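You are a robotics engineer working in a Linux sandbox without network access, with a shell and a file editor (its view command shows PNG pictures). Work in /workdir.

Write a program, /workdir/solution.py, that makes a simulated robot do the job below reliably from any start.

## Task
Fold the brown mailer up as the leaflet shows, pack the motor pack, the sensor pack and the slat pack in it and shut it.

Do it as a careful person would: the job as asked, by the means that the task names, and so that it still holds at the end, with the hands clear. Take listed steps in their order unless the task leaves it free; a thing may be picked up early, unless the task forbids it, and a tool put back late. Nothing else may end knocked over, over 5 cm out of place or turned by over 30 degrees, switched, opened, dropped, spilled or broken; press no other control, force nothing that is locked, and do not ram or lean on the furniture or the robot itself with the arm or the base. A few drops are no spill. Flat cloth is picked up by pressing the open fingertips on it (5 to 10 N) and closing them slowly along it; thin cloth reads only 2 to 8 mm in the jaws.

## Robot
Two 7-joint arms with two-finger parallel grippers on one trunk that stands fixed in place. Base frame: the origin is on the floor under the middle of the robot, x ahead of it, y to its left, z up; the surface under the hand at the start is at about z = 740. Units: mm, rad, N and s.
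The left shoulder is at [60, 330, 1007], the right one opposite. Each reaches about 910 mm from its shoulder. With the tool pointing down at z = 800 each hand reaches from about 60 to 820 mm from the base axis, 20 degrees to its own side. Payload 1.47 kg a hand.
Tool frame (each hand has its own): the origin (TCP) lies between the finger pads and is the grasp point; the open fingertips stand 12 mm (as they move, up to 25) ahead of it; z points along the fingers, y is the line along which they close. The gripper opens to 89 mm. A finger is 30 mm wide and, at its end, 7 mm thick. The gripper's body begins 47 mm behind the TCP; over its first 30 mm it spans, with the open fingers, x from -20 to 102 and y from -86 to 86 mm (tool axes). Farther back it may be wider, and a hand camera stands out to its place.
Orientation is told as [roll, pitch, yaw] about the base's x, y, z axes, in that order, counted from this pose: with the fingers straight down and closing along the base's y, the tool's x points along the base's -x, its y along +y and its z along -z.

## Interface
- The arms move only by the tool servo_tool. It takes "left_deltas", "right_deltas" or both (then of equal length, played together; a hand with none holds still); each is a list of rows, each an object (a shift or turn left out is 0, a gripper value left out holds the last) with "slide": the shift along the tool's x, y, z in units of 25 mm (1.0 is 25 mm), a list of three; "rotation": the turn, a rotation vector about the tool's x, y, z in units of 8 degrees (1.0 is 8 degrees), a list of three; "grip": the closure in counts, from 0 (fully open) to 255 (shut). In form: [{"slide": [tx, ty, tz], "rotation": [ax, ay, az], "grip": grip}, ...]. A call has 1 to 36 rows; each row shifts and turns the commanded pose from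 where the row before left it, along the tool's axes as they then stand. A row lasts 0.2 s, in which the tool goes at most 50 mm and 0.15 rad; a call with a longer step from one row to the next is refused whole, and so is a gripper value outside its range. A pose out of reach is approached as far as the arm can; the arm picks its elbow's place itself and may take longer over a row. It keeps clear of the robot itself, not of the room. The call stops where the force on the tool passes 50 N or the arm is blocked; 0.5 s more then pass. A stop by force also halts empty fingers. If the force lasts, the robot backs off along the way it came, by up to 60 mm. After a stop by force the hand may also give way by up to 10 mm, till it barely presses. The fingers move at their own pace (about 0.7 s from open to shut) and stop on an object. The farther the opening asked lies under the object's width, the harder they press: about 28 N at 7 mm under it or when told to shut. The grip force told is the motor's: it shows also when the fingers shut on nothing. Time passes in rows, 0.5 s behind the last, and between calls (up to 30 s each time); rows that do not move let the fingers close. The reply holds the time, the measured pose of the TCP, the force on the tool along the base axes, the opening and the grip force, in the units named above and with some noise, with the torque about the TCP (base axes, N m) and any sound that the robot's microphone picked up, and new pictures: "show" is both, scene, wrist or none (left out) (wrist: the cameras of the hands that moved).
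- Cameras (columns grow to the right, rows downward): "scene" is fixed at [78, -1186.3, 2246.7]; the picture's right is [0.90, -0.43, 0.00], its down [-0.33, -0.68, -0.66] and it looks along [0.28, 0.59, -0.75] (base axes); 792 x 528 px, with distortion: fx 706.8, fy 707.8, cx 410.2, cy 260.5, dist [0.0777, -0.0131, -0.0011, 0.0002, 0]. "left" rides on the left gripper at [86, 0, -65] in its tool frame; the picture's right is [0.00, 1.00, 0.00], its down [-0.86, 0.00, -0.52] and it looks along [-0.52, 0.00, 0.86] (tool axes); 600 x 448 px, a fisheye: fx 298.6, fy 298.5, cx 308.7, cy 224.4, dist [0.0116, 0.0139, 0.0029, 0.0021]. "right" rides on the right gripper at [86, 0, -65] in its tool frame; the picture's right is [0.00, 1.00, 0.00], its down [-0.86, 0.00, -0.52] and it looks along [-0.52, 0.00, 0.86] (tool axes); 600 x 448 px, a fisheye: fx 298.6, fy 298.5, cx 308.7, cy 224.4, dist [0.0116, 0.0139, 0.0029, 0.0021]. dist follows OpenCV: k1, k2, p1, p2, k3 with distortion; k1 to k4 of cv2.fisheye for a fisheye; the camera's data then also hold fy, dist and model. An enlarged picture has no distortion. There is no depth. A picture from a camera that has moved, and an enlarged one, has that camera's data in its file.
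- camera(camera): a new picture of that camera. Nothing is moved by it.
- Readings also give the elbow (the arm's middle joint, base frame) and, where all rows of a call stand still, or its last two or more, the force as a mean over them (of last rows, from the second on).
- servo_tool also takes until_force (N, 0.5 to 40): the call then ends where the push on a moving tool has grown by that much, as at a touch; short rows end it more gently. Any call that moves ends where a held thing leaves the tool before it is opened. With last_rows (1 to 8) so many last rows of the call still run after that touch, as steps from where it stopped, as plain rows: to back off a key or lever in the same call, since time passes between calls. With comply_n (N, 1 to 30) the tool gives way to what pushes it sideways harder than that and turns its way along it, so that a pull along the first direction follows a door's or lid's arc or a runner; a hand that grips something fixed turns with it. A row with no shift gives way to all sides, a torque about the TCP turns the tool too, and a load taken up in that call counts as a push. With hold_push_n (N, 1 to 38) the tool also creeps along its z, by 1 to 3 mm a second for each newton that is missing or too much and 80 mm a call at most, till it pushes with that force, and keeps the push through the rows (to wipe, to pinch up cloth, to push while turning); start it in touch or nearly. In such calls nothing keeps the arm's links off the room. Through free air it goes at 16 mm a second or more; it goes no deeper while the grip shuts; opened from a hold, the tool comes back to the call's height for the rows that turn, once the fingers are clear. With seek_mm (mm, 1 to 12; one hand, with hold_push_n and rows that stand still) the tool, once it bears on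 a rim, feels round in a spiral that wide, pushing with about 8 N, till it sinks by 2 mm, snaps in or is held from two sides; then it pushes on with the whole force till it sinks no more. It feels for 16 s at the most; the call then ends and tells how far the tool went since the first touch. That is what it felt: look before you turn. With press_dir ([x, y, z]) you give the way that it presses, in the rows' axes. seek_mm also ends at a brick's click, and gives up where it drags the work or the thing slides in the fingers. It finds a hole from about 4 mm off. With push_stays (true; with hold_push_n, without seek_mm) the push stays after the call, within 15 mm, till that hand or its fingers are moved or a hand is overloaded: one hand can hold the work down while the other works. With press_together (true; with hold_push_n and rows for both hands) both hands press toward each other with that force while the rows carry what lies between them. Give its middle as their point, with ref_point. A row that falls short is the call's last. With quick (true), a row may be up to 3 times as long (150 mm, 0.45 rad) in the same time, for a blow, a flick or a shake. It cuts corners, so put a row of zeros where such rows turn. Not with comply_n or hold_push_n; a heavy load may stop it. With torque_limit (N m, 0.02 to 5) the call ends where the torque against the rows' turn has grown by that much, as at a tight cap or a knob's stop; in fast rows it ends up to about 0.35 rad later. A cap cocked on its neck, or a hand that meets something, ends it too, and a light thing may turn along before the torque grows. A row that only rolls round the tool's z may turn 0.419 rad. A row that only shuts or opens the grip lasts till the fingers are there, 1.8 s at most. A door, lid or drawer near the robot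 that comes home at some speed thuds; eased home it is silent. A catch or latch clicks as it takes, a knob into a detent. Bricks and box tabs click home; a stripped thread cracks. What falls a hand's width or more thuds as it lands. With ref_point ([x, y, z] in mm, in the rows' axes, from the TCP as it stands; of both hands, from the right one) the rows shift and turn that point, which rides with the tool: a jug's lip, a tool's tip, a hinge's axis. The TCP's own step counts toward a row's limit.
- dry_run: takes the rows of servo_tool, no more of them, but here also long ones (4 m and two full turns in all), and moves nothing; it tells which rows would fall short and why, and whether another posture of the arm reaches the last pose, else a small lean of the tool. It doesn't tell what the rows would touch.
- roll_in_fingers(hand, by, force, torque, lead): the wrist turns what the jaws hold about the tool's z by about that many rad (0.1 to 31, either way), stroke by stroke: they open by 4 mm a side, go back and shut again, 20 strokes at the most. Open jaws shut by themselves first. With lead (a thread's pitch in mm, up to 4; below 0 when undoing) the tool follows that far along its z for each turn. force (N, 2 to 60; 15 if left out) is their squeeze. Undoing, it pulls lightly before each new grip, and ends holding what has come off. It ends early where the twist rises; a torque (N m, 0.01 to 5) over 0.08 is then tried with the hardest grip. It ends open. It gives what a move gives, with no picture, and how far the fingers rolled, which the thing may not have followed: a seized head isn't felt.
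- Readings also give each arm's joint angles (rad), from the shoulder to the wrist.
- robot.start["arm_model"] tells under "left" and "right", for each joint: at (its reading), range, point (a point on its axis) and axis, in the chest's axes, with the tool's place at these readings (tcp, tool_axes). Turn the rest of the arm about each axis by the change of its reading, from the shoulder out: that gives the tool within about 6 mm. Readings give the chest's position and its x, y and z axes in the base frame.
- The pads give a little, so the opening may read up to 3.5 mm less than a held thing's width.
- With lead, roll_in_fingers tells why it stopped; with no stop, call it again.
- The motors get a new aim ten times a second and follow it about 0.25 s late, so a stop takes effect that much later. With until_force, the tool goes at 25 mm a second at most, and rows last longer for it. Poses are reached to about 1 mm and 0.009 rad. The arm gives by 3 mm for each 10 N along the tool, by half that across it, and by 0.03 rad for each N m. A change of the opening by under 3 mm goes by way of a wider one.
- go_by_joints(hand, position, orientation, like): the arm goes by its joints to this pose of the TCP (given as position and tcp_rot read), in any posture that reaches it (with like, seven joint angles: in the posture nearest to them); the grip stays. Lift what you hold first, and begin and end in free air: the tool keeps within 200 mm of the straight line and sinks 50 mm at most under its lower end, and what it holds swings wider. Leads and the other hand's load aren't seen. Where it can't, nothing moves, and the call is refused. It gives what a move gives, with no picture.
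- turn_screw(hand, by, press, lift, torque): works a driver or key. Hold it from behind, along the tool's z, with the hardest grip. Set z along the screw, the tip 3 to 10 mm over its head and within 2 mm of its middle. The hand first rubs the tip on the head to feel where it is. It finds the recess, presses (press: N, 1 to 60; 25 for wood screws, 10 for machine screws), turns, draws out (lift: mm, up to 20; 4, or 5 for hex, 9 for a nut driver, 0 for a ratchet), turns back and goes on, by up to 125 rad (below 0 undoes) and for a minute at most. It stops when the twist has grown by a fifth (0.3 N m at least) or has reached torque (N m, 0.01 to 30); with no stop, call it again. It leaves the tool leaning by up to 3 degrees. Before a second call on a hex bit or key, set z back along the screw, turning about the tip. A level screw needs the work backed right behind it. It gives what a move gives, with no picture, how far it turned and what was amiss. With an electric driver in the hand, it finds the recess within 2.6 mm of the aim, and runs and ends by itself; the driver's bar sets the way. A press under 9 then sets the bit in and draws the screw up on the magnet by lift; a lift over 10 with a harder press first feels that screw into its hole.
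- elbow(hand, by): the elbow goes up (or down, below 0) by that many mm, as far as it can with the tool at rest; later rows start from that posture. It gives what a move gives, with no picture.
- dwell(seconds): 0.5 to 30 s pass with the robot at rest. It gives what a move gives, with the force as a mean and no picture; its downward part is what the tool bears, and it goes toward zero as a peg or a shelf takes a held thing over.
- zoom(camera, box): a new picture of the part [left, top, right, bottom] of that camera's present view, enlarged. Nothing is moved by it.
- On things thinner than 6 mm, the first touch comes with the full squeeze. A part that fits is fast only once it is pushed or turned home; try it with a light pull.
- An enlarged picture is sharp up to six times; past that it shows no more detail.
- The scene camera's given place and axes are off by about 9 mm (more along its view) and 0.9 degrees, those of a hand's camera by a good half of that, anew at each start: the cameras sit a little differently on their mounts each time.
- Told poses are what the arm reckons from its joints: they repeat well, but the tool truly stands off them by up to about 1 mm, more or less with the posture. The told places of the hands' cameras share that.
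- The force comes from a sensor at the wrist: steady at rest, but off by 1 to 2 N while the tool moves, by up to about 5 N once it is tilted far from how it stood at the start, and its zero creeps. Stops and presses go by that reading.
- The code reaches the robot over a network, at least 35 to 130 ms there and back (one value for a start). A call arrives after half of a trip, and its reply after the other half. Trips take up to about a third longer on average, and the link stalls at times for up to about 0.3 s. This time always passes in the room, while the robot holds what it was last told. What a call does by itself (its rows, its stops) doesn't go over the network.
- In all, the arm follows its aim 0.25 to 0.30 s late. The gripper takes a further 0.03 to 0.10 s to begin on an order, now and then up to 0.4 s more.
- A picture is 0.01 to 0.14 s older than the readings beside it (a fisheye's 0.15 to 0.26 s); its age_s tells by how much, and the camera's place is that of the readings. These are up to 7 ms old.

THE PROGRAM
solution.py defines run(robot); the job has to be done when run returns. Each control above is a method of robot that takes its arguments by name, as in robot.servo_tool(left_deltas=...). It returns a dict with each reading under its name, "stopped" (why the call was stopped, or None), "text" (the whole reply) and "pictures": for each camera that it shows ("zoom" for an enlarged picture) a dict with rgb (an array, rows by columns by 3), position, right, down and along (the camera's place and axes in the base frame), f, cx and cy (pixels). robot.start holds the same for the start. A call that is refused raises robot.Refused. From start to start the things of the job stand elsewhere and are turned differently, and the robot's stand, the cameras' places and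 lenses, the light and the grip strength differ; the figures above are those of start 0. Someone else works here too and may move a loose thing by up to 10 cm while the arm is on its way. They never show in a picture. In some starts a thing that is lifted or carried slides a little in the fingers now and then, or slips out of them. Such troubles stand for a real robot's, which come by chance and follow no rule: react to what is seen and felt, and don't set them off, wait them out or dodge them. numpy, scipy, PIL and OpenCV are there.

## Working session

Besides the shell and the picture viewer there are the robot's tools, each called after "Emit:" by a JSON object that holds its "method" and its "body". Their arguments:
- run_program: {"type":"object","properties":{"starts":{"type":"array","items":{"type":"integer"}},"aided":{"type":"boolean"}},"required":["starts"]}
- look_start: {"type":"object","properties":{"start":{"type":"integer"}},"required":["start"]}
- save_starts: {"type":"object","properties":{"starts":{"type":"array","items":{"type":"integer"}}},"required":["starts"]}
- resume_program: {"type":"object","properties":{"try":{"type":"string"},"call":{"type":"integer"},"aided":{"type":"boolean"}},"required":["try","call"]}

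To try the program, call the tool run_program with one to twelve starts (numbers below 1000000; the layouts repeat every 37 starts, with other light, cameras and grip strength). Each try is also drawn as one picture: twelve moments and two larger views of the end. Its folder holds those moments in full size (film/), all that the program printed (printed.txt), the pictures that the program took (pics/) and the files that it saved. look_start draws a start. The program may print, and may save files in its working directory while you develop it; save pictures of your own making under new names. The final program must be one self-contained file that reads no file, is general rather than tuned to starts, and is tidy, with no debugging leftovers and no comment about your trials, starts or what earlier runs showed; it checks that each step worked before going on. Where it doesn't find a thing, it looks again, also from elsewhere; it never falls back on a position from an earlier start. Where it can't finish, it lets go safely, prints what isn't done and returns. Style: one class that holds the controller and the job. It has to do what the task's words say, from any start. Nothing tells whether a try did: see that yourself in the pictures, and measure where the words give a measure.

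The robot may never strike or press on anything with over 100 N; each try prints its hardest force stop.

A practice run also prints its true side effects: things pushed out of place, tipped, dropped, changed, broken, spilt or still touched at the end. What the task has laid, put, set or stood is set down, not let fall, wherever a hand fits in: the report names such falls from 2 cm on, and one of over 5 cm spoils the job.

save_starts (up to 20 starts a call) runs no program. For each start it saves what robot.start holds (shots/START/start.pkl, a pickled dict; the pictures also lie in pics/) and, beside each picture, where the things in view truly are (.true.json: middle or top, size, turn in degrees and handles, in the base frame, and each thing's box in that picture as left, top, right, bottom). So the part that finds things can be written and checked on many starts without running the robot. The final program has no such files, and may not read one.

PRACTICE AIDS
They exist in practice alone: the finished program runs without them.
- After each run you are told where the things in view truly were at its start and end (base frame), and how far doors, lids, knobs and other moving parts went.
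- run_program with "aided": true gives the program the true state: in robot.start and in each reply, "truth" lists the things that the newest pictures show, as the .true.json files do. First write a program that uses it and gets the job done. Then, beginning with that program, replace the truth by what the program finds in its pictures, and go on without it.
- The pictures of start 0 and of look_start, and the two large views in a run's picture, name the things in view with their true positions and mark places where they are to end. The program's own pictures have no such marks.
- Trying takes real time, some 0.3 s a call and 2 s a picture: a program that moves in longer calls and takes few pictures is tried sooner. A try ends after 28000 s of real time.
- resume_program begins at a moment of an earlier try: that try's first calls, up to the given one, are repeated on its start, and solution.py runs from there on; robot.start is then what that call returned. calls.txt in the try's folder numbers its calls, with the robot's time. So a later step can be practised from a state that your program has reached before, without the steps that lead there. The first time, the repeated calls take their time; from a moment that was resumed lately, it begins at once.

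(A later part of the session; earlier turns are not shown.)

```bash
cd /workdir; sed -n 480,930p dev/main.py
```

```text
        for tolerance in (5.0, 2.0, 1.0):
            rims = [rim(view, model(values)) for view in views]
            values = least_squares(errors, values, bounds=(first - 6 * spread, first + 6 * spread),
                                   loss="cauchy", f_scale=tolerance, max_nfev=15).x
        model(values)
        return values[:3], dict(zip(names, values[3:]))

    def find_mailer(self, views, guess, folds, turns):
        """Station, these fold angles refined, and mismatch of the mailer, sought at these turns from a guess."""
        searched = min((self.centred(views, guess + angle * Z, folds) for angle in turns),
                       key=lambda station: self.mismatch(views, station, folds))
        fits = [self.fit(views, station, folds) for station in (guess, searched)]
        return min([(*fit, self.mismatch(views, *fit)) for fit in fits], key=lambda fit: fit[2])

    def from_above(self, view, station, reach, step, height):
        """The view laid on a level plane round a station, with each point's x and y and its pixel in the view."""
        line = np.arange(-reach, reach + step, step)
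        grid = np.dstack(np.meshgrid(line, line)) @ turn(Z * station[2])[:2, :2].T + station[:2]
        pixels = self.pixels(view, np.dstack([grid, np.full(grid.shape[:2], TABLE + height)])).astype(np.float32)
        image = cv2.remap(np.float32(view.picture["rgb"] * view.clear[..., None]), pixels, None, cv2.INTER_LINEAR)
        return image, grid, pixels

    def find_pack(self, view, name, middle, reach, inside=False):
        """The match, x, y and yaw of the likeliest place of a pack round a point, in the box or on the free table."""
        best, top = vec(0, middle[0], middle[1], 0), PACKS[name].size[2] + 2 * HALF_CARD * inside
        box = np.uint8(self.silhouette(view, mailer_outlines(self.station, self.folds)) & bool(self.folds))
        for reach, step, turns in ((reach + 45, 3.0, range(0, 180, 15)), (56, 1.0, range(-12, 13, 2))):
            found = []
            for angle in turns:
                image, grid, pixels = self.from_above(view, best[1:] + angle * Z, reach, step, top)
                if inside:
                    elsewhere = np.any(abs((grid - self.station[:2]) @ turn(Z * self.yaw)[:2, :2]) > (68, 40), axis=2)
                else:
                    taken = np.all([grid < self.room] + [grid > self.room + corner for corner in TAKEN], axis=3)
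                    elsewhere = taken.any(axis=0) | (cv2.remap(box, pixels, None, cv2.INTER_NEAREST) > 0)
                match = pack_match(image, step, name, 0.35 * inside)
                if name in self.tumbled:
                    match = np.maximum(match, plain_match(image, step, name))
                match[elsewhere] = -1
                found.append((match.max(), *grid.reshape(-1, 2)[np.argmax(match)], best[3] + angle))
            best = vec(*max(found))
        return best

    def find_corner(self, view):
        """The near right corner of the blue table, or None."""
        image, grid, _ = self.from_above(view, vec(350, 330, 0), 330, 2.0, 0.0)
        hue, saturation, value = cv2.split(cv2.cvtColor(cv2.blur(image, (3, 3)), cv2.COLOR_RGB2HSV))
        _, labels, stats, _ = cv2.connectedComponentsWithStats(np.uint8((abs(hue - 196) < 13) & (saturation > 0.4) & (value > 45)))
        areas = np.r_[0, stats[1:, cv2.CC_STAT_AREA]]
        if areas.max() < 2000:
            return None
        blue = labels == np.argmax(areas)
        fronts, sides = [np.where(blue, grid[..., k], np.inf).min(axis=1 - k) for k in (0, 1)]
        return vec(*[np.percentile(line[np.isfinite(line)], 15) for line in (fronts, sides)])

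    def upright(self, hand, spot, height, camera):
        """The open hand pointing down, as near to this spot and camera heading as the arm allows."""
        shoulder = self.shoulder[hand][:2]
        outward = np.asarray(spot[:2]) - shoulder
        spot = shoulder + unit(outward) * np.clip(np.linalg.norm(outward), 300, 770 - 0.55 * height)
        camera = heading(outward) + np.clip(wrap(camera - heading(outward)), -150, 150)
        return Pose(vec(*spot, TABLE + height), self.attitude(0, 0, camera), OPEN)

    def lookout(self, hand, camera=0.0, height=315.0):
        """The pose from which this hand overlooks the mailer from its own side."""
        side = 1 if hand == "left" else -1
        middle = np.vstack(mailer_outlines(self.station, self.folds)).mean(axis=0)
        return self.upright(hand, middle + (30, 220 * side, 0), height, camera * side)

    def look(self, poses):
        """Views from these poses, to which the hands go up first and then across."""
        with self.guarded(*poses):
            self.together({hand: [self.above(self.aim[hand], max(self.aim[hand].p[2] - TABLE, 190)), pose]
                           for hand, pose in poses.items()})
        for hand in poses:
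            if abs(self.reply[hand + "_joint angles"][2]) > 0.5:
                self.straighten(hand, self.measured(hand))
        self.wait(0.5)
        return [self.view(hand) for hand in poses]

    def survey(self, goal=(), *misses, hands=BOTH, margin=0.004):
        """Takes the mailer's station and folds over from a look, repeated if it is not where it was expected.

        Tells whether the folds are those of the goal, that is, no miss fits better by more than the margin.
        """
        loose = {name: self.folds[name] for name in sorted(self.springy) if name in self.folds}
        for camera, swing, limit in ((0, 30, 0.13), (0, 180, 0.1), (50, 180, 0.12), (100, 180, 0.12), (25, 180, 0.16)):
            self.views = self.look({hand: self.lookout(hand, camera) for hand in hands})
            fits = [self.find_mailer(self.views, self.station, {**loose, **dict(folds)}, range(-swing, swing + 1, 15))
                    for folds in (goal, *misses)]
            station, folds, mismatch = best = min(fits, key=lambda fit: fit[2] + margin * (fit is not fits[0]))
            expected = np.hypot(*(station - self.station)[:2]) < 45
            if mismatch < 0.22:
                self.station = station
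            if mismatch < limit and expected:
                self.folds.update(folds)
                return best is fits[0]
        raise RuntimeError("the mailer does not look as it should")

    def achieve(self, action, goal, *misses, hands=BOTH):
        """Repeats an action of these hands till the mailer is seen with the fold angles of the goal."""
        for margin in (0.004, 0.012, 0.02, 0.02):
            with self.guarded(*hands):
                action()
            if self.survey(goal, *misses, hands=hands, margin=margin):
                return
        raise RuntimeError("a fold does not stay")

    # ---- poses in the mailer's frame ----

    @staticmethod
    def attitude(lean_x, lean_y, camera):
        """Tool axes for a wrist that leans towards x and y, with the camera at this heading."""
        return turn(vec(-lean_y, lean_x, 0)) @ turn(Z * (camera + 180)) @ TOOL_DOWN

    @staticmethod
    def bulge(R, normal):
        """How far the middle of the shut fingertips stands off a plane that they touch."""
        n = R.T @ normal
        return max(HALF_FINGER * abs(n[0]) + 6 * abs(n[1]), 8 * abs(n[0]) + 13.5 * abs(n[1]) - 9 * abs(n[2]))

    def at(self, tip, R, opening=0.0, side=1):
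        """The pose with the middle of the fingertips at `tip`; side -1 mirrors it to the left."""
        mirror = np.diag([side, 1.0, 1.0])
        frame = turn(Z * self.yaw)
        R = frame @ mirror @ R @ np.diag([1.0, side, 1.0])
        return Pose(self.origin + frame @ mirror @ tip - tip_ahead(opening) * R[:, 2], R, opening)

    def sweep(self, hinge, flat, inward, keys, side=1, step=7.0):
        """Poses in which the shut fingers push a flap round its crease.

        A key is (fold angle, radius, lean to x, lean to y, camera heading).
        """
        poses = []
        for angle, radius, *attitude in blend(keys, step):
            R = self.attitude(*attitude)
            along = cos(angle) * flat + sin(angle) * inward
            normal = sin(angle) * flat - cos(angle) * inward
            poses.append(self.at(hinge + radius * along + (self.bulge(R, normal) + HALF_CARD) * normal, R, side=side))
        return poses

    def edge_sweep(self, hinge, flat, length, face, keys, side=1):
        """Poses in which a narrow side of the shut fingers pushes a flap up by its far edge.

        A key is (fold angle, lean to x, lean to y, camera heading); `face` is 1 for the camera's side.
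        """
        poses = []
        for angle, *attitude in blend(keys, 5.0):
            R = self.attitude(*attitude)
            edge = hinge + length * (cos(angle) * flat + sin(angle) * Z)
            poses.append(self.at(edge + 17 * R[:, 2] - face * (HALF_FINGER + HALF_CARD) * R[:, 0], R, side=side))
        return poses

    def scoop(self, hinge_y, length, last):
        """Poses in which the left hand takes the overhanging front edge up on its slanted fingers."""
        hinge = vec(25 if hinge_y < 0 else -25, hinge_y, HALF_CARD)
        return (self.edge_sweep(hinge, -Y, length, 1, [(-500 / length, *SCOOP), (50, *SCOOP)])
                + self.sweep(hinge, -Y, Z, [(50, length - 17, *SCOOP)] + last)[1:])

    def hold(self, hand, pose, approach=80 * Z, newtons=24.0):
        self.fly(hand, self.shifted(pose, approach), self.shifted(pose, 12 * Z))
        self.move(hand, self.shifted(pose, 3 * Z))
        self.press(hand, newtons, [self.aim[hand]] * 5)

    def rise(self, hand, height):
        self.fly(hand, self.above(self.aim[hand], height))

    def bench(self, depth, y, limits, yaw):
        """A station this far behind the table's edge, as near to y as the limits from its left end allow."""
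        return vec(self.room[0] + depth, np.clip(y, *(self.room[1] + vec(*limits))), yaw)

    # ---- the blank and the room ----

    def look_round(self):
        """Finds the blank, the cameras' true mounts and the near left corner of the grey table."""
        views = [self.view(hand, self.reply["pictures"][hand]) for hand in BOTH]
        for hand, spot, camera in (("left", (500, 180), 100), ("right", (500, -380), -100)):
            self.straighten(hand, self.upright(hand, spot, 300, camera))
        for _ in range(3):
            self.station = self.find_mailer(views, self.station, {}, range(0, 360, 15))[0]
            views = []
            for camera, height in ((170, 260), (90, 190), (0, 315)):
                views += self.look({hand: self.lookout(hand, camera, height) for hand in BOTH})
            self.station, _, mismatch = self.find_mailer(views, self.station, {}, range(-30, 31, 15))
            if mismatch < 0.14:
                break
        else:
            raise RuntimeError("the mailer's blank is nowhere to be seen")
        self.station = self.fit(views, self.station, {}, calibrate=True)[0]
        for spot in ((400, 200), (450, 380), (300, 60)):
            corner = self.find_corner(*self.look({"left": self.upright("left", spot, 315, 0)}))
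            if corner is not None:
                self.room = corner + (160, 0)
                return
        raise RuntimeError("the blue table is nowhere to be seen")

    def nook_pose(self, hand, nook, station, gap):
        """The shut fingertips on the table in an inside corner of the blank, its pivot at the station."""
        frame = turn(Z * station[2])
        corner = vec(station[0], station[1], TABLE) + frame @ (vec(*nook[0], 0) - PIVOT)
        outward = (corner - self.shoulder[hand])[:2]
        lean = np.clip((np.linalg.norm(outward) - 670) / 4.5, 0, 25)
        R = turn(Z * heading(outward)) @ self.attitude(-lean, 0, 90)
        normals = np.c_[nook[1:], (0, 0)] @ frame.T
        standoff = gap + abs(normals @ R[:, :2]) @ (HALF_FINGER, 5)
        tip = corner + np.r_[np.linalg.solve(normals[:, :2], standoff), self.bulge(R, Z)]
        return Pose(tip - tip_ahead(0) * R[:, 2], R, 0.0)

    def within_bounds(self, poses):
        """Whether these poses are in reach, on the free part of the table and clear of each other's arms."""
        arms = []
        for hand, pose in poses.items():
            outward, spot = (pose.p - self.shoulder[hand])[:2], pose.p[:2] - self.room
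            free = np.all(spot > (5, BASKET + 35)) and np.any(spot + 15 < TAKEN[0])
            if not (free and 280 < np.linalg.norm(outward) < 785):
                return False
            arms.append(np.linspace(pose.p[:2] - 0.6 * outward, pose.p[:2], 12))
        return len(arms) == 1 or np.linalg.norm(arms[0][:, None] - arms[1], axis=2).min() > 150

    def course(self, nooks, stations):
        """The pivot's way through the stations, as far as the hands can go in these corners."""
        course = [self.station + turn(Z * self.yaw) @ PIVOT]
        for station in stations:
            count = int(np.linalg.norm((station - course[-1]) * (1, 1, 3)) / 8) + 1
            course += list(np.linspace(course[-1], station, count + 1)[1:])
        return list(takewhile(lambda station: self.within_bounds(
            {hand: self.nook_pose(hand, nook, station, 2.5) for hand, nook in nooks.items()}), course))

    def steer(self, nooks, course):
        """Slides the blank along the course with the fingertips that stand on the table in these corners."""
        starts = {hand: self.nook_pose(hand, nook, course[0], 10.0) for hand, nook in nooks.items()}
        self.together({hand: [self.above(pose, 150), self.shifted(pose, 6 * Z)] for hand, pose in starts.items()})
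        stops = ([(course[0], gap) for gap in (10, 10, 8, 6, 4)] + [(station, 2.5) for station in course]
                 + [(course[-1], 2.5), (course[-1], 7.0)])
        paths = {}
        for hand, nook in nooks.items():
            self.touch(hand, -10 * Z)
            lift = (self.aim[hand].p[2] - 2 - starts[hand].p[2]) * Z
            paths[hand] = [self.shifted(self.nook_pose(hand, nook, *stop), lift) for stop in stops]
            paths[hand].append(self.above(paths[hand][-1], 150))
        self.together(paths)
        self.station = course[-1] - turn(Z * course[-1][2]) @ PIVOT

    def lay_blank(self):
        """Lays the blank with its front wall over the table's edge, facing the gap between the shoulders."""
        goal = self.bench(124, -125, (-520, -402), -90)
        goal[2] += heading(goal[:2] - (-100, -125))
        for _ in range(12):
            self.survey()
            frame = turn(Z * self.yaw)
            pivot = self.station + frame @ PIVOT
            goal[2] = self.yaw + wrap(goal[2] - self.yaw)
            if np.all(abs(pivot - goal) < (8, 15, 5)):
                return
            way = [vec(*(self.room + (188, -505 + 35 * max(0, -cos(yaw)) ** 2)), yaw)
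                   for yaw in np.linspace(self.yaw, goal[2], int(abs(goal[2] - self.yaw) / 20) * 2)]
            past_shirts = vec(*(self.room + (158, -472)), goal[2])
            way += [past_shirts, goal] if way or pivot[0] > past_shirts[0] + 10 else [goal]
            cages = [{"left": NOOKS[a], "right": NOOKS[b]} for a, b in CAGES]
            cages.sort(key=lambda cage: frame[1, :2] @ np.subtract(cage["right"][0], cage["left"][0]))
            plan = max([(cage, self.course(cage, way)) for cage in cages], key=lambda plan: len(plan[1]))
            if len(plan[1]) < 3:
                shoves = [({hand: nook}, self.course({hand: nook}, [pivot + 40 * frame @ unit(PIVOT - (*nook[0], 0))]))
                          for hand in BOTH for nook in NOOKS]
                shoves = [shove for shove in shoves if len(shove[1]) > 2]
                if not shoves:
                    raise RuntimeError("the blank lies out of reach")
                plan = min(shoves, key=lambda shove: np.linalg.norm(shove[1][-1] - way[0]))
            with self.guarded(*plan[0]):
                self.steer(*plan)
        raise RuntimeError("the blank does not come to lie at the table's edge")

    # ---- front and back wall ----

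    def break_back_crease(self):
        """Holds the back wall down, stands the floor up and tips it back, which lifts the lid off the table."""
        self.hold("right", self.at(vec(40, 91, 12), self.attitude(22, 27, 95.5)))
        path = self.scoop(54, 168.5, [(103, 142, *SCOOP)])
        start = self.shifted(path[0], -19 * Y)
        self.fly("left", self.above(start, 150), start)
        self.move("left", *path)
        self.move("left", *path[:10:-1], self.shifted(path[11], vec(0, -50, 20)), speed=150.0)
        self.fly("left", self.at(vec(-200, -60, 190), self.attitude(-30, 0, 30)))
        R = self.attitude(22, 0, 90)
        self.rise("right", 150)
        self.fly("right", self.at(vec(40, -15, 150), R))
        self.move("right", self.at(vec(40, -15, 90), R), self.at(vec(40, -30, 15), R), speed=60.0)
        self.rise("right", 110)

    def raise_back_wall(self):
        """Folds the back wall far past upright and keeps it there, so that it springs back to nearly upright."""
        hinge, first = vec(0, 54, HALF_CARD), min(self.folds["back wall"] - 9, 50)
        up = self.edge_sweep(hinge, Y, 221, -1, [(first, 15, -12, 88), (60, 15, 0, 90), (88, 15, 6, 91)])
        over = self.sweep(hinge, Y, Z, [(92, 204, 15, 14, 92), (103, 185, 15, 24, 93), (116, 145, 15, 25, 93),
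                                        (128, 100, 15, 15, 92), (136, 80, 15, 8, 91), (144, 76, 15, 5, 91)])
        self.hold("left", self.at(vec(-147, -5, 8), self.attitude(-38, 0, 90)))
        self.fly("right", self.at(vec(190, 150, 180), self.attitude(15, -8, 90)),
                 self.shifted(up[0], vec(150, 0, 20)), up[0])
        self.move("right", *up, *over, speed=150.0)
        self.wait(24)
        self.move("right", *over[::-1], self.shifted(over[0], vec(0, 20, 50)), speed=200.0)
        self.rise("left", 110)

    def raise_front_wall(self):
        path = self.scoop(-54, 60.5, [(90, 40, *SCOOP), (144, 46, -15, -34, 85.5)])
        start = self.shifted(path[0], -19 * Y)
        self.fly("right", self.at(vec(200, 70, 260), self.attitude(25, 0, 90)))
        self.hold("right", self.at(vec(82, 14, 8), self.attitude(36, -5, 90)), vec(70, 0, 60))
        self.fly("left", self.at(vec(-165, -140, 110), self.attitude(*SCOOP)), self.above(start, 80), start)
        self.move("left", *path, speed=60.0)
        self.wait(24)
        self.move("left", *path[:13:-2], self.shifted(path[14], vec(0, -20, 50)))
        self.fly("left", self.at(vec(-330, -20, 200), self.attitude(0, 0, 90)))
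        self.fly("right", *[self.shifted(self.aim["right"], shift) for shift in (vec(20, 0, 30), vec(90, 0, 90))])

    def raise_walls(self):
        for _ in range(3):
            self.lay_blank()
            with self.guarded(*BOTH):
                self.break_back_crease()
            if self.survey({"back wall": 37, "lid": 1}, {"back wall": 0, "lid": 0}):
                break
        else:
            raise RuntimeError("the back wall does not come up")
        self.achieve(self.raise_back_wall, *[{"back wall": angle} for angle in (81, 59, 37)])
        self.achieve(self.raise_front_wall, *[{"front wall": angle} for angle in (81, 50, 25, 0)])

    # ---- holding and sliding the mailer ----

    def pinch_card(self, hand, layers):
        self.grip(hand, 0.0)
        if not self.pinches(hand, layers):
            raise RuntimeError(f"the {hand} hand did not get hold of the card")

    def take_front_wall(self):
        def grip(opening):
            return self.at(vec(50, -55, 27), self.attitude(15, -2, 0), opening, -1)

        start = self.shifted(grip(45.0), -6 * Y)
        self.fly("right", self.above(start, 120), start)
        self.move("right", grip(12.0), speed=10.0)
        self.pinch_card("right", 1)

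    def hold_side_wall(self, side):
        """Sees to it that the hand on this side holds the box by its side wall."""
        def grip(opening):
            return self.at(vec(85, -12, 34), self.attitude(0, -25, -90), opening, side)

        hand = HANDS[side]
        for attempt in range(4):
            if self.pinches(hand, 3) and apart(self.aim[hand], grip(0.0)) < 14:
                return
            if self.pinches(hand) or attempt:
                self.back_off(hand)
                self.stand_by(side)
                self.survey(hands=[hand])
            with suppress(RuntimeError):
                self.fly(hand, self.shifted(grip(36.0), vec(0, -35, 85)), grip(36.0))
                self.move(hand, grip(16.0))
                self.grip(hand, 0.0)
        raise RuntimeError(f"the {hand} hand did not get hold of the box")

    def release(self, hand):
        self.grip(hand, 36.0)
        self.fly(hand, self.shifted(self.above(self.aim[hand], 130), -20 * Y))

    def let_go(self, side):
        self.release(HANDS[side])
        self.stand_by(side)

    def stand_by(self, side):
        self.fly(HANDS[side], self.at(vec(200, -60, 170), self.attitude(10, 0, -60), side=side))

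    def stands_at(self, station):
        error = self.station - station
        return np.hypot(*error[:2]) < 25 and abs(wrap(error[2])) < 10

    def slide(self, stations):
        """Slides the mailer that the right hand holds through the stations."""
        frame, held, path = turn(Z * self.yaw), self.aim["right"], []
        spot, R = frame.T @ (held.p - self.origin), frame.T @ held.R
        for station in stations:
            for self.station in np.linspace(self.station, station, int(abs(station[2] - self.yaw) / 7) + 2)[1:]:
                frame = turn(Z * self.yaw)
                path.append(held._replace(p=self.origin + frame @ spot, R=frame @ R))
        self.move("right", *path, speed=90.0)

    def turn_round(self):
        """Takes the mailer by its front wall and turns it clockwise till its lid is towards the robot."""
        middle = self.room + (np.clip(530 - self.room[0], 125, 173), -505)
        depth = np.clip(480 - self.room[0], 80, 100)
        for _ in range(3):
            yaw = self.yaw - 90 - wrap(self.yaw - 180)
            way = [vec(*middle, self.yaw), vec(*middle, yaw)] if abs(self.yaw - yaw) > 25 else []
            goal = self.bench(depth, -60, (-432, -405), yaw)
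            self.fly("left", self.upright("left", self.origin + (-20, 380, 0), 290, 0))
            if self.yaw - yaw > 120:
                self.fly("right", self.at(vec(200, -80, 130), self.attitude(10, 0, 150)))
            with self.guarded("right"):
                self.take_front_wall()
                self.slide(way + [goal])
            self.survey({"front wall": 88}, hands=["left"])
            if self.pinches("right", 1) and self.stands_at(goal):
                return
            self.release("right")
        raise RuntimeError("the mailer could not be turned round")

    def slide_box(self, y=40.0, limits=(-400, -245)):
        """Slides the box along the table's edge, by default to where both hands reach over it beside the packs."""
        goal = self.bench(75, y, limits, self.yaw + wrap(90 - self.yaw))
        for _ in range(4):
            if self.stands_at(goal):
                return
            self.fly("left", self.upright("left", self.room + (40, 100), 280, 0))
            self.hold_side_wall(-1)
            with self.guarded("right"):
                self.slide([goal])
                self.let_go(-1)
            self.survey(hands=["left"])
        raise RuntimeError("the box could not be slid along the table")

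    # ---- ears and side walls ----

    def push_ears(self, side):
        hand = HANDS[side]
        path = self.sweep(vec(85, 57, 26), X, -Y, [(-25, 38, 40, 5, 0), (30, 38, 40, 0, 0), (90, 36, 38, -10, -15),
                                                   (120, 36, 25, -18, -45), (158, 40, 8, -20, -75)], side, 10.0)
        self.fly(hand, self.at(vec(200, -20, 120), self.attitude(30, 0, 0), side=side),
                 self.shifted(path[0], vec(60 * side, 0, 40)), path[0])
        self.move(hand, *path)
        self.wait(4)
        self.move(hand, *path[:9:-1], self.shifted(path[10], vec(45 * side, -10, 50)))
        path = self.sweep(vec(85, -57, 22), X, Y, [(-25, 36, 8, 0, 0), (90, 36, 8, 0, -20), (158, 40, 0, 0, -20)],
                          side, 10.0)
        self.fly(hand, self.shifted(path[0], vec(40 * side, 0, 55)), self.shifted(path[0], 50 * Z), path[0])
        self.move(hand, *path)
        self.wait(4)
        self.move(hand, *path[:8:-1], self.shifted(path[9], vec(10 * side, 0, 60)))

    def fold_ears(self, side):
        outcomes = [{("front ear", side): front, ("back ear", side): back} for front in (92, 0) for back in (88, 0)]
        self.achieve(lambda: self.push_ears(side), *outcomes, hands=[HANDS[side]])

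    def nudge_back_wall(self):
        path = self.sweep(vec(112, 54, HALF_CARD), Y, Z, [(55, 125, 40, 0, 0), (96, 125, 40, 0, 0)])
        out = vec(70, 0, 20)
        self.fly("left", self.at(vec(200, 0, 140), self.attitude(30, 0, 0)), self.shifted(path[0], out), path[0])
        self.move("left", *path)
        self.move("left", *path[:1:-1], self.shifted(path[2], out), speed=50.0)
```

```bash
cd /workdir; sed -n 930,1366p dev/main.py
```

```text
    def take_ears(self):
        """Pinches the tips of both right ears and rolls on them, which draws the back wall upright."""
        def grip(y, z, lean, opening=0.0):
            R = self.attitude(0, lean, -90)
            return self.at(vec(85, y, z) + 9 * R[:, 2], R, opening)

        self.fly("left", self.at(vec(200, 0, 140), self.attitude(20, 0, -30)),
                 grip(-15, 110, -26, 44.0), grip(2.5, 41, -26, 44.0))
        self.pinch_card("left", 1)
        self.move("left", grip(0.5, 27, -26), *[grip(0.5, 27, lean) for lean in np.linspace(-26, -13, 9)], speed=15.0)
        self.move("left", grip(0.5, 35, -13), speed=15.0)
        self.resync("left")

    def hold_walls_upright(self):
        """Sees to it that the left hand keeps front and back wall upright by their right ears."""
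        for _ in range(4):
            if self.pinches("left", 1) and self.folds["back wall"] + self.folds["lid"] > 86:
                return
            if not self.pinches("right", 1):
                self.let_go(1)
                self.survey({"back wall": 78, "front wall": 82})
                self.stand_by(-1)
                self.turn_round()
            with self.guarded("left"):
                self.nudge_back_wall()
                self.take_ears()
            self.let_go(-1)
            self.survey({"back wall": 88, "front wall": 88}, hands=["right"])
        raise RuntimeError("the back wall does not stay upright")

    def turn_ears_in(self):
        self.turn_round()
        self.fold_ears(1)
        self.hold_walls_upright()
        self.fold_ears(-1)

    def raise_side_wall(self, side):
        """Tilts the box to get under a side flap, stands that up and breaks the crease along the wall's top."""
        hand, holder, hinge = HANDS[side], HANDS[-side], vec(88.3, -4, HALF_CARD)
        up = (self.edge_sweep(hinge, X, 127, 1, [(14, 25, 0, 180), (45, 38, 0, 180)], side)
              + self.sweep(hinge, X, Z, [(52, 108, 38, 0, 180), (90, 89, 38, -8, 180)], side))
        over = self.sweep(hinge + 61 * Z, Z, -X, [(0, 28, 38, -8, 180), (50, 29, 38, -8, 180), (108, 36, 36, -8, 180)],
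                          side, 12.0)
        start, level = self.shifted(up[0], 22 * side * X), self.aim[holder]
        far_edge = self.origin - 215 * side * turn(Z * self.yaw) @ X
        self.fly(hand, self.at(vec(200, -20, 125), self.attitude(10, 0, -90), side=side), self.above(start, 150))
        if self.folds.get(("outer wall", side), 0) < 20:
            self.move(holder, self.swung(level, far_edge, -5 * side * Y), speed=30.0)
        try:
            self.fly(hand, start)
            self.move(hand, up[0], speed=50.0)
        finally:
            self.move(holder, level, speed=30.0)
        if not self.pinches(holder):
            raise RuntimeError("the mailer slipped out of the jaws")
        self.move(hand, *up, speed=80.0)
        self.move(hand, *over, speed=30.0)
        self.wait(8)
        self.move(hand, *over[::-1], *up[:7:-1], self.shifted(up[8], vec(30 * side, 0, 10)))

    def jaws(self, outer, lean, opening, side):
        """Jaws across a side wall, with the tip of the outer pad at this x and z."""
        tip = vec(outer[0], -2, outer[1]) + opening / 2 * vec(-cos(lean), 0, sin(lean))
        return self.at(tip, turn(Y * lean) @ self.attitude(0, -6, -90), opening, side)

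    def roll_inner_wall(self, side):
        """One finger keeps the side wall upright while the other rolls the inner wall down over the ears."""
        hand = HANDS[side]
        up = [self.jaws(outer, 47, 58.0, side) for outer in [(195, 80), (168, 40), (126, 35), (110, 45), (90, 53)]]
        over = []
        for fold, height in [(60, 53), (85, 47), (105, 40), (125, 33), (140, 28), (152, 24)]:
            inner = (vec(88.3, 62.4) + 6.7 * vec(-sin(min(fold, 90)), cos(min(fold, 90)))
                     + 45 * vec(-sin(fold), cos(fold)) + HALF_CARD * vec(cos(fold), sin(fold)))
            span = (inner - (90, height)) * (-1, 1)
            over.append(self.jaws((90, height), heading(span), np.linalg.norm(span), side))
        self.fly(hand, self.above(up[0], 190), up[0])
        self.move(hand, *up, speed=60.0)
        for pose in over + [self.jaws((91, 25), -3, 23.0, side)]:
            self.play({hand: [row._replace(opening=pose.opening) for row in self.steps(hand, [pose], 60.0)]})
        rocking = zip((81, 81, 82, 83, 84, 85, 85, 85, 85, 85, 85), (-3, -3, -1, 1, 3, 5, 7, 9, 9, 4, 0))
        self.move(hand, *[self.jaws((x, 24.5), lean, 0.0, side) for x, lean in rocking])
        self.grip(hand, 36.0 if self.pinches(hand, 3) else OPEN)

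    def seat_tabs(self, side, newtons):
        hand, top = HANDS[side], self.at(vec(85, -8, 64), self.attitude(0, -8, -90), side=side)
        self.fly(hand, self.shifted(top, 50 * Z), self.shifted(top, 8 * Z))
        self.touch(hand, -30 * Z, newtons)
        self.rise(hand, 150)

    def fold_side_wall(self, side, hold):
        """Raises a side wall and rolls it over the ears till its tabs are in their slots; the other hand holds."""
        hands = [HANDS[side]]
        flat, unbroken, raised, sprung, hooked, locked = [
            {("outer wall", side): outer, ("wall top", side): top, ("inner wall", side): inner}
            for outer, top, inner in ((0, 0, 0), (45, 14, 2), (50, 54, 5), (50, 58, 46), (90, 80, 100), (90, 91, 89))]

        def stand_up():
            hold()
            self.raise_side_wall(side)

        def lock():
            hold()
            self.clicks = 0
            self.roll_inner_wall(side)
            if self.survey(hooked, sprung, raised, hands=hands):
                for newtons in (27, 33, 38):
                    self.seat_tabs(side, newtons)
                    if self.clicks >= 2:
                        return

        self.achieve(stand_up, raised, unbroken, flat, hands=hands)
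        self.achieve(lock, locked, sprung, raised, hands=hands)
        self.folds.update({**locked, "back wall": 90})
        self.springy.discard("back wall")

    def fold_side_walls(self):
        self.fold_side_wall(-1, self.hold_walls_upright)
        self.hold_side_wall(-1)
        self.let_go(1)
        self.survey(hands=["left"])
        self.fold_side_wall(1, partial(self.hold_side_wall, -1))

    # ---- the packs ----

    def make_room(self, spot):
        """Takes the right hand aside if it is near this spot, to which the left one is to go."""
        if self.aim["right"].p[1] > spot[1] - 300:
            self.fly("right", self.above(self.aim["right"], 300), self.upright("right", (450, spot[1] - 350), 300, 0))

    def find_packs(self, names):
        """The stations of these packs, for which the left hand looks from one place after another."""
        found = {name: vec(0, 0, 0, 0) for name in names}
        for spot, camera in (((110, -130), 0), ((100, -80), 90), ((100, -330), -90), ((250, -400), 0), ((60, 80), 0)):
            self.make_room(self.room + spot)
            view, = self.look({"left": self.upright("left", self.room + spot, 290, camera)})
            for name in names:
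                found[name] = max(found[name], self.find_pack(view, name, self.room + (100, -150), 400), key=tuple)
            if min(match for match, *_ in found.values()) > 0.09:
                break
        unseen = [name for name, (match, *_) in found.items() if match < 0.04]
        if unseen:
            self.tumbled.update(unseen)
            raise RuntimeError(f"the {unseen[0]} is nowhere to be seen")
        return {name: place[1:] for name, place in found.items()}

    def pack_grip(self, name, station, lengthwise):
        """The pose of the left hand with its open jaws round a pack."""
        size, height = PACKS[name].size[lengthwise], PACKS[name].grip_height
        outward = station[:2] - self.shoulder["left"][:2]
        ahead = heading(outward) + (0 if np.linalg.norm(outward) < 560 else -75)
        camera = ahead + wrap(station[2] + (0 if lengthwise else 90) - ahead, 180)
        R = turn(Z * camera) @ self.attitude(PACK_LEAN, 0, 0)
        return Pose(vec(*station[:2], TABLE + height) - tip_ahead(size) * R[:, 2], R, min(size + 14, OPEN))

    def finger_room(self, name, stations, lengthwise):
        """How far the open fingers stay from the other packs when they take this one."""
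        grip = self.pack_grip(name, stations[name], lengthwise)
        fingers = np.array([(x, side * (grip.opening / 2 + y), 24) for side in (-1, 1)
                            for x, y in ((-16, 0), (-16, 6), (-8, 13), (0, 13), (8, 13), (16, 6), (16, 0))])
        room = 10.0
        for other in stations.keys() - {name}:
            local = (grip.p + fingers @ grip.R.T - (*stations[other][:2], 0)) @ turn(Z * stations[other][2])
            room = min(room, (abs(local[:, :2]) - vec(*PACKS[other].size[:2]) / 2).max(axis=1).min())
        return room

    def pick(self, name, station, lengthwise=False):
        """Takes a pack after a close look at it."""
        self.make_room(station)
        for back, height in ((0, 120), (55, 150), (0, 190), (90, 130)):
            grip = self.pack_grip(name, station, lengthwise)
            self.fly("left", self.above(Pose(grip.p - back * grip.R[:, 0], grip.R, OPEN), height))
            self.wait(0.5)
            match, *seen = self.find_pack(self.view("left"), name, station, 130)
            if match > 0.06:
                moved, station = np.hypot(*(seen - station)[:2]), vec(*seen)
                if moved < 25:
                    break
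        else:
            raise RuntimeError(f"the {name} is no longer there")
        grip = self.pack_grip(name, station, lengthwise)
        self.fly("left", self.shifted(grip, 60 * Z), self.shifted(grip, 24 * Z))
        if self.touch("left", -24 * Z, 6.0):
            raise RuntimeError(f"the fingers did not get round the {name}")
        self.close_on(name)

    def close_on(self, name):
        opening = self.grip("left", PACKS[name].size[2] - 9)
        if np.all(abs(opening + 1.5 - vec(*PACKS[name].size)) > 4):
            raise RuntimeError(f"the jaws did not close on the {name}")

    def set_down(self, name, pose, way):
        """Carries the held pack this way to a pose and lowers it till it stands."""
        held, start = self.measured("left").opening, self.aim["left"]
        stops = [start._replace(p=start.p - 43 * start.R[:, 2]), *way, self.above(pose, way[-1].p[2] - TABLE), self.shifted(pose, 30 * Z)]
        self.fly("left", *[stop._replace(opening=start.opening) for stop in stops])
        if self.measured("left").opening < held - 4:
            raise RuntimeError(f"the {name} slipped out of the jaws")
        self.touch("left", -38 * Z)
        if self.aim["left"].p[2] > pose.p[2] + 6:
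            self.touch("left", (pose.p - self.aim["left"].p - 8) * Z, 5.0)

    def park(self, name, station, lengthwise):
        self.pick(name, station, lengthwise)
        place = self.pack_grip(name, vec(*(self.room + PARKING[name]), 90), lengthwise)
        self.set_down(name, place, [self.shifted(place, 42 * Z)])
        self.grip("left", place.opening)
        self.rise("left", 130)

    def park_packs(self):
        """Clears the packs off the part of the table on which the mailer is folded."""
        for _ in range(10):
            with self.guarded("left"):
                stations = self.find_packs(PACKS)
                waiting = [name for name in PACKS if stations[name][1] < self.room[1] + PARKING[name][1] - 45]
                if not waiting:
                    return
                _, name, lengthwise = max(
                    (self.finger_room(name, stations, lengthwise) - 5 * lengthwise - 100 * (name == "motor pack"),
                     name, lengthwise) for name in waiting for lengthwise in (False, True))
                self.park(name, stations[name], lengthwise)
        raise RuntimeError("the packs could not be moved out of the way")

    def packs_inside(self):
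        """The x, y and yaw in the mailer's frame of each pack that is seen to lie in it."""
        self.survey()
        view, = self.look({"left": self.at(vec(0, 10, 180), self.attitude(0, 0, -90), OPEN)})
        self.stand_by(1)
        found = {name: self.find_pack(view, name, self.station, 80, inside=True) for name in PACKS}
        return {name: (seen[1:] - self.station) @ turn(Z * self.yaw) for name, seen in found.items() if seen[0] > 0.06}

    def box_grip(self, name, x, y=4.0, yaw=0.0):
        """The pose of the left hand with its open jaws round a pack in the box."""
        (width, *_), height, *_ = PACKS[name]
        R = self.attitude(0, -PACK_LEAN, wrap(yaw, 180) - 90)
        return self.at(vec(x, np.clip(y, -20, 6), height + 2 * HALF_CARD), R, width)._replace(opening=width + 10)

    def stow(self, name, place, way):
        """Sets the held pack down in the box; the jaws open round the motor pack just over its lower neighbours."""
        self.set_down(name, place, way)
        if name == "motor pack":
            self.rise("left", place.p[2] - TABLE + 4.5)
        self.grip("left", self.measured("left").opening + 5)
        self.rise("left", 130)
        self.stand_by(1)

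    def put_in(self, name, x):
        """Puts a pack in the box at this x; where it lies too near the box to be taken, the box is slid away first."""
        station = self.find_packs([name])[name]
        offset = (station - self.station)[:2]
        if np.linalg.norm(offset) < 168:
            self.slide_box(station[1] + (195 if offset[1] < -90 else -195), (-600, -160))
            self.survey()
        place = self.box_grip(name, x)
        self.pick(name, station)
        beside = self.shifted(place, vec(np.sign(station[1] - self.station[1]) * 200 - x, -20, 0))
        self.stow(name, place, [self.shifted(beside, 88 * Z), self.shifted(place, vec(0, -14, 88))])

    def put_right(self, name, seen, x):
        """Takes a pack that has slipped into the box up again, leaning away from the side wall, and sets it down at x."""
        # Off the middle, the motor pack lies on a neighbour, where it is nearer to the camera and seems farther out.
        lift = np.clip(abs(seen[0]) - 14, 0, 20) * (name == "motor pack")
        grip = self.shifted(self.box_grip(name, *seen), lift * vec(-seen[0] / 190, -0.2, 1))
        grip = self.swung(grip, grip.p + 24 * grip.R[:, 2], -seen[0] / 3.5 * Y)
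        grip = grip._replace(opening=grip.opening + 10 * (name in self.tumbled))
        place, inward = self.box_grip(name, x), grip.R[:, 2] @ turn(Z * self.yaw)
        self.fly("left", self.shifted(grip, -90 * inward), self.shifted(grip, -46 * inward))
        if self.touch("left", 47 * inward):
            self.move("left", self.shifted(self.aim["left"], Z))
        self.close_on(name)
        self.stow(name, place, [self.shifted(place, 42 * Z)])

    def push_aside(self, name, seen, side):
        """Pushes a pack in the box towards a side wall, leaving room for the lid's wing."""
        width, _, height = PACKS[name].size
        start, end = [self.at(vec(face - 6, np.clip(seen[1], -20, 6), height - 2), self.attitude(0, -PACK_LEAN, -90), side=side)
                      for face in (side * seen[0] - width / 2 - 6 - 20 * abs(sin(seen[2])), 63 - width)]
        self.fly("left", self.shifted(self.above(start, 120), -14 * Y), self.shifted(start, 14 * Z))
        if not self.touch("left", -14 * Z):
            self.move("left", end, self.shifted(end, -5 * side * X), speed=30.0)
        self.rise("left", 130)
        self.stand_by(1)

    def fill_box(self):
        """Puts the sensor pack on one side, the slat pack on the other and the motor pack between them."""
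        pushes, slipped = 0, None
        for _ in range(16):
            places = self.packs_inside()
            name = slipped or next((name for name in PACKS if name not in places), None)
            if name is None:
                return self.slide_box()
            side = 1 if places.get("sensor pack", X)[0] > 15 else -1
            sides = {"sensor pack": side, "slat pack": -side}
            short = [other for other in sides
                     if other in places and sides[other] * places[other][0] + PACKS[other].size[0] / 2 < 58]
            x, slipped = 25 * sides[name] if name in sides else -2 * side, None
            with self.guarded("left"):
                if name in places:
                    self.put_right(name, places[name], x)
                elif short and pushes < 3 * len(places):
                    pushes += 1
                    self.push_aside(short[-1], places[short[-1]], sides[short[-1]])
                else:
                    slipped = name
                    self.put_in(name, x)
                    slipped = None
        raise RuntimeError(f"the {name} could not be put in")

    # ---- the lid ----

    def push_wing(self, side):
        hand = HANDS[side]
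        path = self.sweep(vec(77.2, 54, 98), X, -Y, [(-30, 36, 25, 20, 0), (30, 36, 25, 14, 0), (90, 36, 25, -12, -15),
                                                     (130, 36, 22, -22, -50), (164, 38, 14, -27, -75)], side, 10.0)
        self.hold_side_wall(-side)
        self.fly(hand, self.shifted(path[0], vec(70 * side, 0, 30)), path[0])
        self.move(hand, *path)
        self.wait(6)
        self.move(hand, *path[:11:-1], self.shifted(path[12], vec(50 * side, -10, 30)))
        self.stand_by(side)
        self.let_go(-side)

    @staticmethod
    def flap_point(lid, flap, radius):
        """A point on the outside of the tuck flap at these fold angles of lid and flap."""
        both = lid + flap
        return (vec(0, 54, 62.6) + 104.2 * vec(0, -sin(lid), cos(lid))
                + radius * vec(0, -sin(both), cos(both)) + HALF_CARD * vec(0, cos(both), sin(both)))

    def back_up(self):
        """Sets the right hand's open fingers against the back wall, so that the box can neither slide nor tip."""
        stop = self.at(vec(0, 68, 44), self.attitude(0, 36, 90), 70.0)
        if apart(stop, self.aim["right"]) > 90:
            self.fly("right", self.at(vec(-200, 112, 150), self.attitude(0, 8, 90), 70.0),
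                     self.shifted(stop, vec(0, 36, 30)), self.shifted(stop, 15 * Y))
        self.move("right", self.shifted(stop, -3 * Y), speed=30.0)
        self.station = self.station - 3 * turn(Z * self.yaw) @ Y

    def crease_flap(self):
        """Bears on the tuck flap's edge and draws it forward."""
        self.back_up()
        path = [self.at(vec(0, y, z), self.attitude(0, 0, -90)) for y, z in
                [(55, 228), (55, 219), (42, 216), (28, 211), (24, 202), (14, 196), (2, 185), (-6, 172), (-9, 158)]]
        self.fly("left", self.shifted(path[0], vec(120, 0, 25)), self.shifted(path[0], 25 * Z), path[0])
        self.move("left", *path[1:4], speed=30.0)
        self.move("left", *path[4:5], speed=30.0)
        self.move("left", *path[5:], speed=40.0)
        self.rise("left", 260)

    def crease_lid(self):
        """Bears on the crease between lid and flap and draws it forward."""
        self.back_up()
        path = [self.at(self.flap_point(lid, 90 - lid, 3) - depth * Z, self.attitude(0, 0, -90))
                for lid, depth in blend([(0, 11), (22, 11), (40, 8), (54, 7)], 5.0)]
        self.fly("left", self.above(path[0], 260), self.shifted(path[0], 25 * Z))
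        self.move("left", path[0], speed=30.0)
        self.move("left", *path[1:5], speed=30.0)
        self.move("left", *path[5:], speed=40.0)
        self.rise("left", 230)

    def tuck_in(self):
        """One finger bears the lid down while the other leads the flap in behind the front wall."""
        self.back_up()
        span, path = 58.0, []
        for lid, flap in blend([(29, 52), (32, 70), (36, 90), (42, 110), (50, 118), (58, 117), (70, 107), (86, 90)], 2.0):
            radius = min(42, span * cos(lid) / sin(flap))
            path.append(self.at(self.flap_point(lid, flap, radius) + span / 2 * Y, self.attitude(0, 0, 180), span))
        self.fly("left", self.shifted(path[0], 50 * Z))
        self.move("left", *path, speed=40.0)
        self.touch("left", -8 * Z, 5.0)
        self.wait(15)
        self.move("left", self.shifted(self.aim["left"], vec(0, -4, 12)), speed=20.0)

    def press_lid(self):
        """Presses the lid's front edge home and keeps it there till the creases have set."""
        edge = self.at(vec(0, -36, 64), self.attitude(0, 0, 180))
        self.fly("left", self.shifted(edge, 110 * Z), self.shifted(edge, vec(0, 5, 45)))
        self.move("left", self.shifted(edge, 12 * Z), speed=40.0)
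        self.press("left", 14.0, [self.aim["left"]] * 20)
        self.wait(22)
        self.rise("left", 90)

    def lid_angle(self):
        """The fold angle of the nearly shut lid, seen almost edge-on from behind the box."""
        self.fly("right", self.at(vec(0, 92, 92), self.attitude(0, 36, 90), OPEN))
        self.wait(0.5)
        view = self.view("right")
        return min(range(72, 95), key=lambda lid: self.mismatch([view], self.station, {"lid": lid, "flap": 180 - lid}))

    def fold_wings_and_flap(self):
        for side in (1, -1):
            self.achieve(partial(self.push_wing, side), *[{("wing", side): angle} for angle in (97, 70, 0)])
        self.achieve(self.crease_flap, {"flap": 46}, {"flap": 8}, hands=["left"])

    def shut_lid(self):
        self.achieve(self.crease_lid, {"lid": 28}, {"lid": 3}, hands=["left"])
        outcomes = [{"lid": lid, "flap": flap} for lid, flap in ((82, 96), (52, 70), (28, 60))]
        for _ in range(4):
            if self.folds["lid"] < 66:
                self.achieve(self.tuck_in, *outcomes, hands=["left"])
            with self.guarded("left"):
                self.press_lid()
            if self.survey(*outcomes, hands=["left"]) and self.lid_angle() > 87:
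                return
        raise RuntimeError("the lid does not stay shut")

    # ---- the job ----

    def tasks(self):
        return [("find the mailer", self.look_round),
                ("clear the packs out of the way", self.park_packs),
                ("raise the front and back wall", self.raise_walls),
                ("turn the ears in", self.turn_ears_in),
                ("raise and lock the side walls", self.fold_side_walls),
                ("slide the box to the packs", self.slide_box),
                ("pack the three packs", self.fill_box),
                ("fold the lid's wings and flap", self.fold_wings_and_flap),
                ("shut the lid", self.shut_lid)]

    def run(self):
        tasks = self.tasks()
        try:
            while tasks:
                tasks[0][1]()
                tasks.pop(0)
            print("The mailer is folded, packed and shut.")
        except (RuntimeError, self.robot.Refused) as trouble:
            print(f"Stopped because {trouble}. Not done: {', '.join(name for name, _ in tasks)}.")
            for hand in BOTH:
                self.back_off(hand)
        for hand in BOTH:
            with suppress(RuntimeError, self.robot.Refused):
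                self.rise(hand, max(self.aim[hand].p[2] - TABLE, 240))


def run(robot):
    MailerJob(robot).run()
```

```bash
cd /workdir; cat dev/aid.py dev/t1.py dev/mk.sh; cut -c1-220 runs/067_start432/log.txt | head -60; ls runs/067_start432 | head -50
```

```text
import builtins, pickle, sys, traceback
np.set_printoptions(precision=1,suppress=True,linewidth=200)
def log(*a):
    with open('log.txt','a') as f: builtins.print(*a,file=f)
def print(*a): log('  >',str(a[0])[:110])
SHORT={'front wall':'fw','back wall':'bw','lid':'l','flap':'tf'}
for _s,_n in((1,'r'),(-1,'l')):
    SHORT.update({(k,_s):_n+v for k,v in{'front ear':'fe','back ear':'be','wing':'lw','outer wall':'ow','wall top':'wt','inner wall':'iw'}.items()})
def caller():
    f=sys._getframe(2)
    while f.f_code.co_name in('play','move','fly','press','rise','together','touch','look','send','survey','achieve','grip'):
        if f.f_code.co_name=='achieve': return SHORT[list(f.f_locals['goal'])[0]]
        f=f.f_back
    return f.f_code.co_name
def ints(v): return ','.join('%.0f'%x for x in np.round(v)+0)
class Tap:
    def __init__(s,r): s.r=r; s.start=r.start; s.Refused=r.Refused; s.T={}; s.n=0; s.aided='truth' in r.start; s.eat(r.start)
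    def eat(s,rep):
        s.clock=rep.get('clock',s.__dict__.get('clock',0))
        for t in rep.get('truth',[]) if rep.get('pictures') else []: s.T[t['name'].replace('brown mailer ','')]=dict(t,at=s.clock)
    def __getattr__(s,k):
        def f(**a):
            s.n+=1
            try: rep=getattr(s.r,k)(**a)
            except s.Refused as x: log('  refused',k,str(x)[:150]); raise
            s.eat(rep)
            for l in rep['text'].split('\n'):
                if 'heard' in l: log('   ',s.clock,l[:100])
            return rep
        return f
class Aid(MailerJob):
    loud=20; nsur=0; terse=False
    def __init__(s,r): super().__init__(Tap(r)); s.seen={}; s.fits=[]
    def send(s,paths,**o):
        t=super().send(paths,**o)
        for h,p in paths.items():
            m=s.measured(h); F=turn(Z*s.yaw).T; q=s.reply[h+'_joint angles']
            extra=[l for l in s.reply['text'].split('\n') if not l.startswith(('clock','left_','right_','chest','stops so far','heard')) and 'joints allow' not in l]
            extra=[l[:130] for l in extra if not ('until_force' in o and 'limit' not in l)]
            e=F@(m.p-p[-1].p)
            odd=abs(q[6])>2.97 or abs(q[0])>2.7 or extra or (not o and (np.linalg.norm(s.force(h))>s.loud or np.linalg.norm(e)>s.loud))
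            if 'left the tool' in str(t): log(' ',caller(),h[0],'#%d'%s.robot.n,'lost',t[11:30],s.reply['left_opening'],s.reply['right_opening'])
            elif odd: log(' ',caller(),h[0],'#%d'%s.robot.n,'e',ints(e),'F',ints(F@s.force(h)),'q',vec(*q)[[0,2,6]],*extra)
        return t
    def force(s,h): return vec(*s.reply[h+'_ft_force'])
    def lid_angle(s):
        r=super().lid_angle(); log('  lid seen',r); s.keep('lidcheck',[s.view('right')],guess=s.station,folds=dict(s.folds)); return r
    def angles(s,age=1e9): return {''.join(w[0] for w in n.split()):t['now'] for n,t in s.robot.T.items() if 'now' in t and t['at']>s.robot.clock-age}
    def changes(s):
        A=s.angles(); c={n:a for n,a in sorted(A.items()) if abs(a-s.seen.get(n,0))>(1 if n in('fw','bw') else 2.5)}; s.seen.update(c)
        return ' '.join('%s=%.0f'%i for i in c.items())
    def true_station(s):
        m=s.robot.T['brown mailer']; T={n:t for n,t in s.robot.T.items() if t['at']>m['at']-3}
        L={'front wall':(0,-54),'back wall':(0,54),'left outer wall':(-88.3,0),'right outer wall':(88.3,0)}
        a=[(0,0)]+[L[n] for n in L if n in T]; b=[m['centre'][:2]]+[T[n]['pivot'][:2] for n in L if n in T]
        a=np.array(a)@[1,1j]; b=np.array(b)@[1,1j]
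        r=np.sum((b-b.mean())*np.conj(a-a.mean()))+3000*np.exp(1j*np.radians(m['yaw'])); r/=abs(r); o=b.mean()-r*a.mean()
        return vec(o.real,o.imag,np.degrees(np.angle(r)))
    def note(s,cam='scene'):
        s.robot.camera(camera=cam)
        if s.robot.T: log('  .',sys._getframe(1).f_code.co_name,s.reply['clock'],ints(s.true_station()),s.robot.T['brown mailer']['tilt'],s.changes())
    def view(s,hand,picture=None):
        v=super().view(hand,picture); v.picture['reply']={k:x for k,x in s.reply.items() if k not in('pictures','truth','text','arm_model')}
        return v
    def state(s): return dict(n=s.robot.n,**{k:getattr(s,k) for k in('mount','room','station','folds','springy')},aim={h:tuple(p) for h,p in s.aim.items()})
    def keep(s,kind,views,**d):
        V=[(v.hand,dict(v.picture,rgb=cv2.imencode('.png',v.picture['rgb'])[1])) for v in views]
        pickle.dump(dict(d,views=V,state=s.state(),T=s.robot.T,true=s.true_station() if s.robot.T else None,angles=s.angles(3)),open('v%03d_%s.pkl'%(s.robot.n,kind),'wb'))
    def find_mailer(s,*a):
        r=super().find_mailer(*a); s.fits.append(r); return r
    def survey(s,*a,**k):
        s.fits=[]; before=dict(guess=s.station,folds=dict(s.folds),outcomes=a); r=None; who=caller()
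        try: r=super().survey(*a,**k); return r
        finally:
            if s.robot.T and a: s.robot.camera(camera='scene')
            s.keep(who,s.views,**before); head='%s #%d %s m%s'%(who[:9],s.robot.n,'' if r else 'MISS',ints([100*f[2] for f in s.fits]))
            names=[n for n in s.folds if n in('back wall','lid') or a and n in a[0]]
            if not s.robot.T: log(head,ints(s.station),*['%s=%.0f'%(SHORT[n],s.folds[n]) for n in names])
            else:
                t=s.true_station(); e=s.station-t; e[2]=wrap(e[2]); A=s.angles(3)
                bad=' '.join('%s:%.0f'%(SHORT[n],s.folds[n]) for n in names if abs(s.folds[n]-A.get(SHORT[n],s.folds[n]))>(2 if n in('back wall','lid') else 6))
                log(head,ints(t),'tilt%d'%s.robot.T['brown mailer']['tilt']*(s.robot.T['brown mailer']['tilt']>1),'e '+ints(e) if np.linalg.norm(e*(1,1,2))>2.8 else '',s.changes(),'| '+bad if bad else '')
    def find_pack(s,view,name,middle,reach,inside=False):
        a=inside; s.last=view; r=super().find_pack(view,name,middle,reach,a); t=s.robot.T.get(name)
        if t and not a:
            e=np.r_[r[1:3]-t['centre'][:2],wrap(r[3]-t['yaw'],180)]
            if r[0]<.07 or abs(e).max()>(4 if reach<200 else 8): log('  pack',name,reach,'%.3f'%r[0],ints(e),ints(t['centre']),t['tilt']); s.keep('pack'+name[:2],[view],name=name,middle=middle,reach=reach)
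        if a: s.matches.append(r[0])
        return r
    def packs_inside(s):
        s.matches=[]; r=super().packs_inside(); T=s.robot.T; s.keep('inside',[s.last],guess=s.station,folds=dict(s.folds))
        if T: t=s.true_station()
        log('   in',ints([v[0] for v in r.values()]),'match',ints(100*vec(*s.matches)),*['|'+ints([*(vec(*T[n]['centre'])-vec(*t[:2],740))@turn(Z*t[2]),wrap(T[n]['yaw']-t[2],180)]) for n in PACKS if T])
        return r
    def go(s,*code):
        for c in code or [f.__name__+'()' for _,f in s.tasks()]:
            try: eval('s.'+c)
            except Exception as x:
                log('FAIL',c,s.reply['clock'],repr(x)[:200],[t.name+':%d'%t.lineno for t in traceback.extract_tb(x.__traceback__)][2:]); s.note(); return
            pickle.dump(dict(state=s.state()),open('v%03d_end.pkl'%s.robot.n,'wb'))
            if c.startswith(('look','park')): log(c,'#%d'%s.robot.n,'room',ints(s.room))
        log('END',s.reply['clock'],s.changes())
def run(robot):
    Aid(robot).go()
cd /workdir; cat dev/main.py dev/aid.py dev/$1.py > solution.py; python3 -m py_compile solution.py; date
look_round() #17 room 406,388
  > Drawing back: the jaws did not close on the slat pack.
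  > Drawing back: the fingers did not get round the slat pack.
  > Drawing back: the fingers did not get round the slat pack.
  > Drawing back: the fingers did not get round the slat pack.
  > Drawing back: the fingers did not get round the slat pack.
  > Drawing back: the fingers did not get round the slat pack.
  > Drawing back: the fingers did not get round the slat pack.
  > Drawing back: the fingers did not get round the slat pack.
  > Drawing back: the fingers did not get round the slat pack.
FAIL park_packs() 197.7 RuntimeError('the packs could not be moved out of the way') ['park_packs:1151']
  . go 197.7 515,-118,-99 0 
calls.txt
film
film.png
log.txt
pics
printed.txt
solution.py
v017_end.pkl
```

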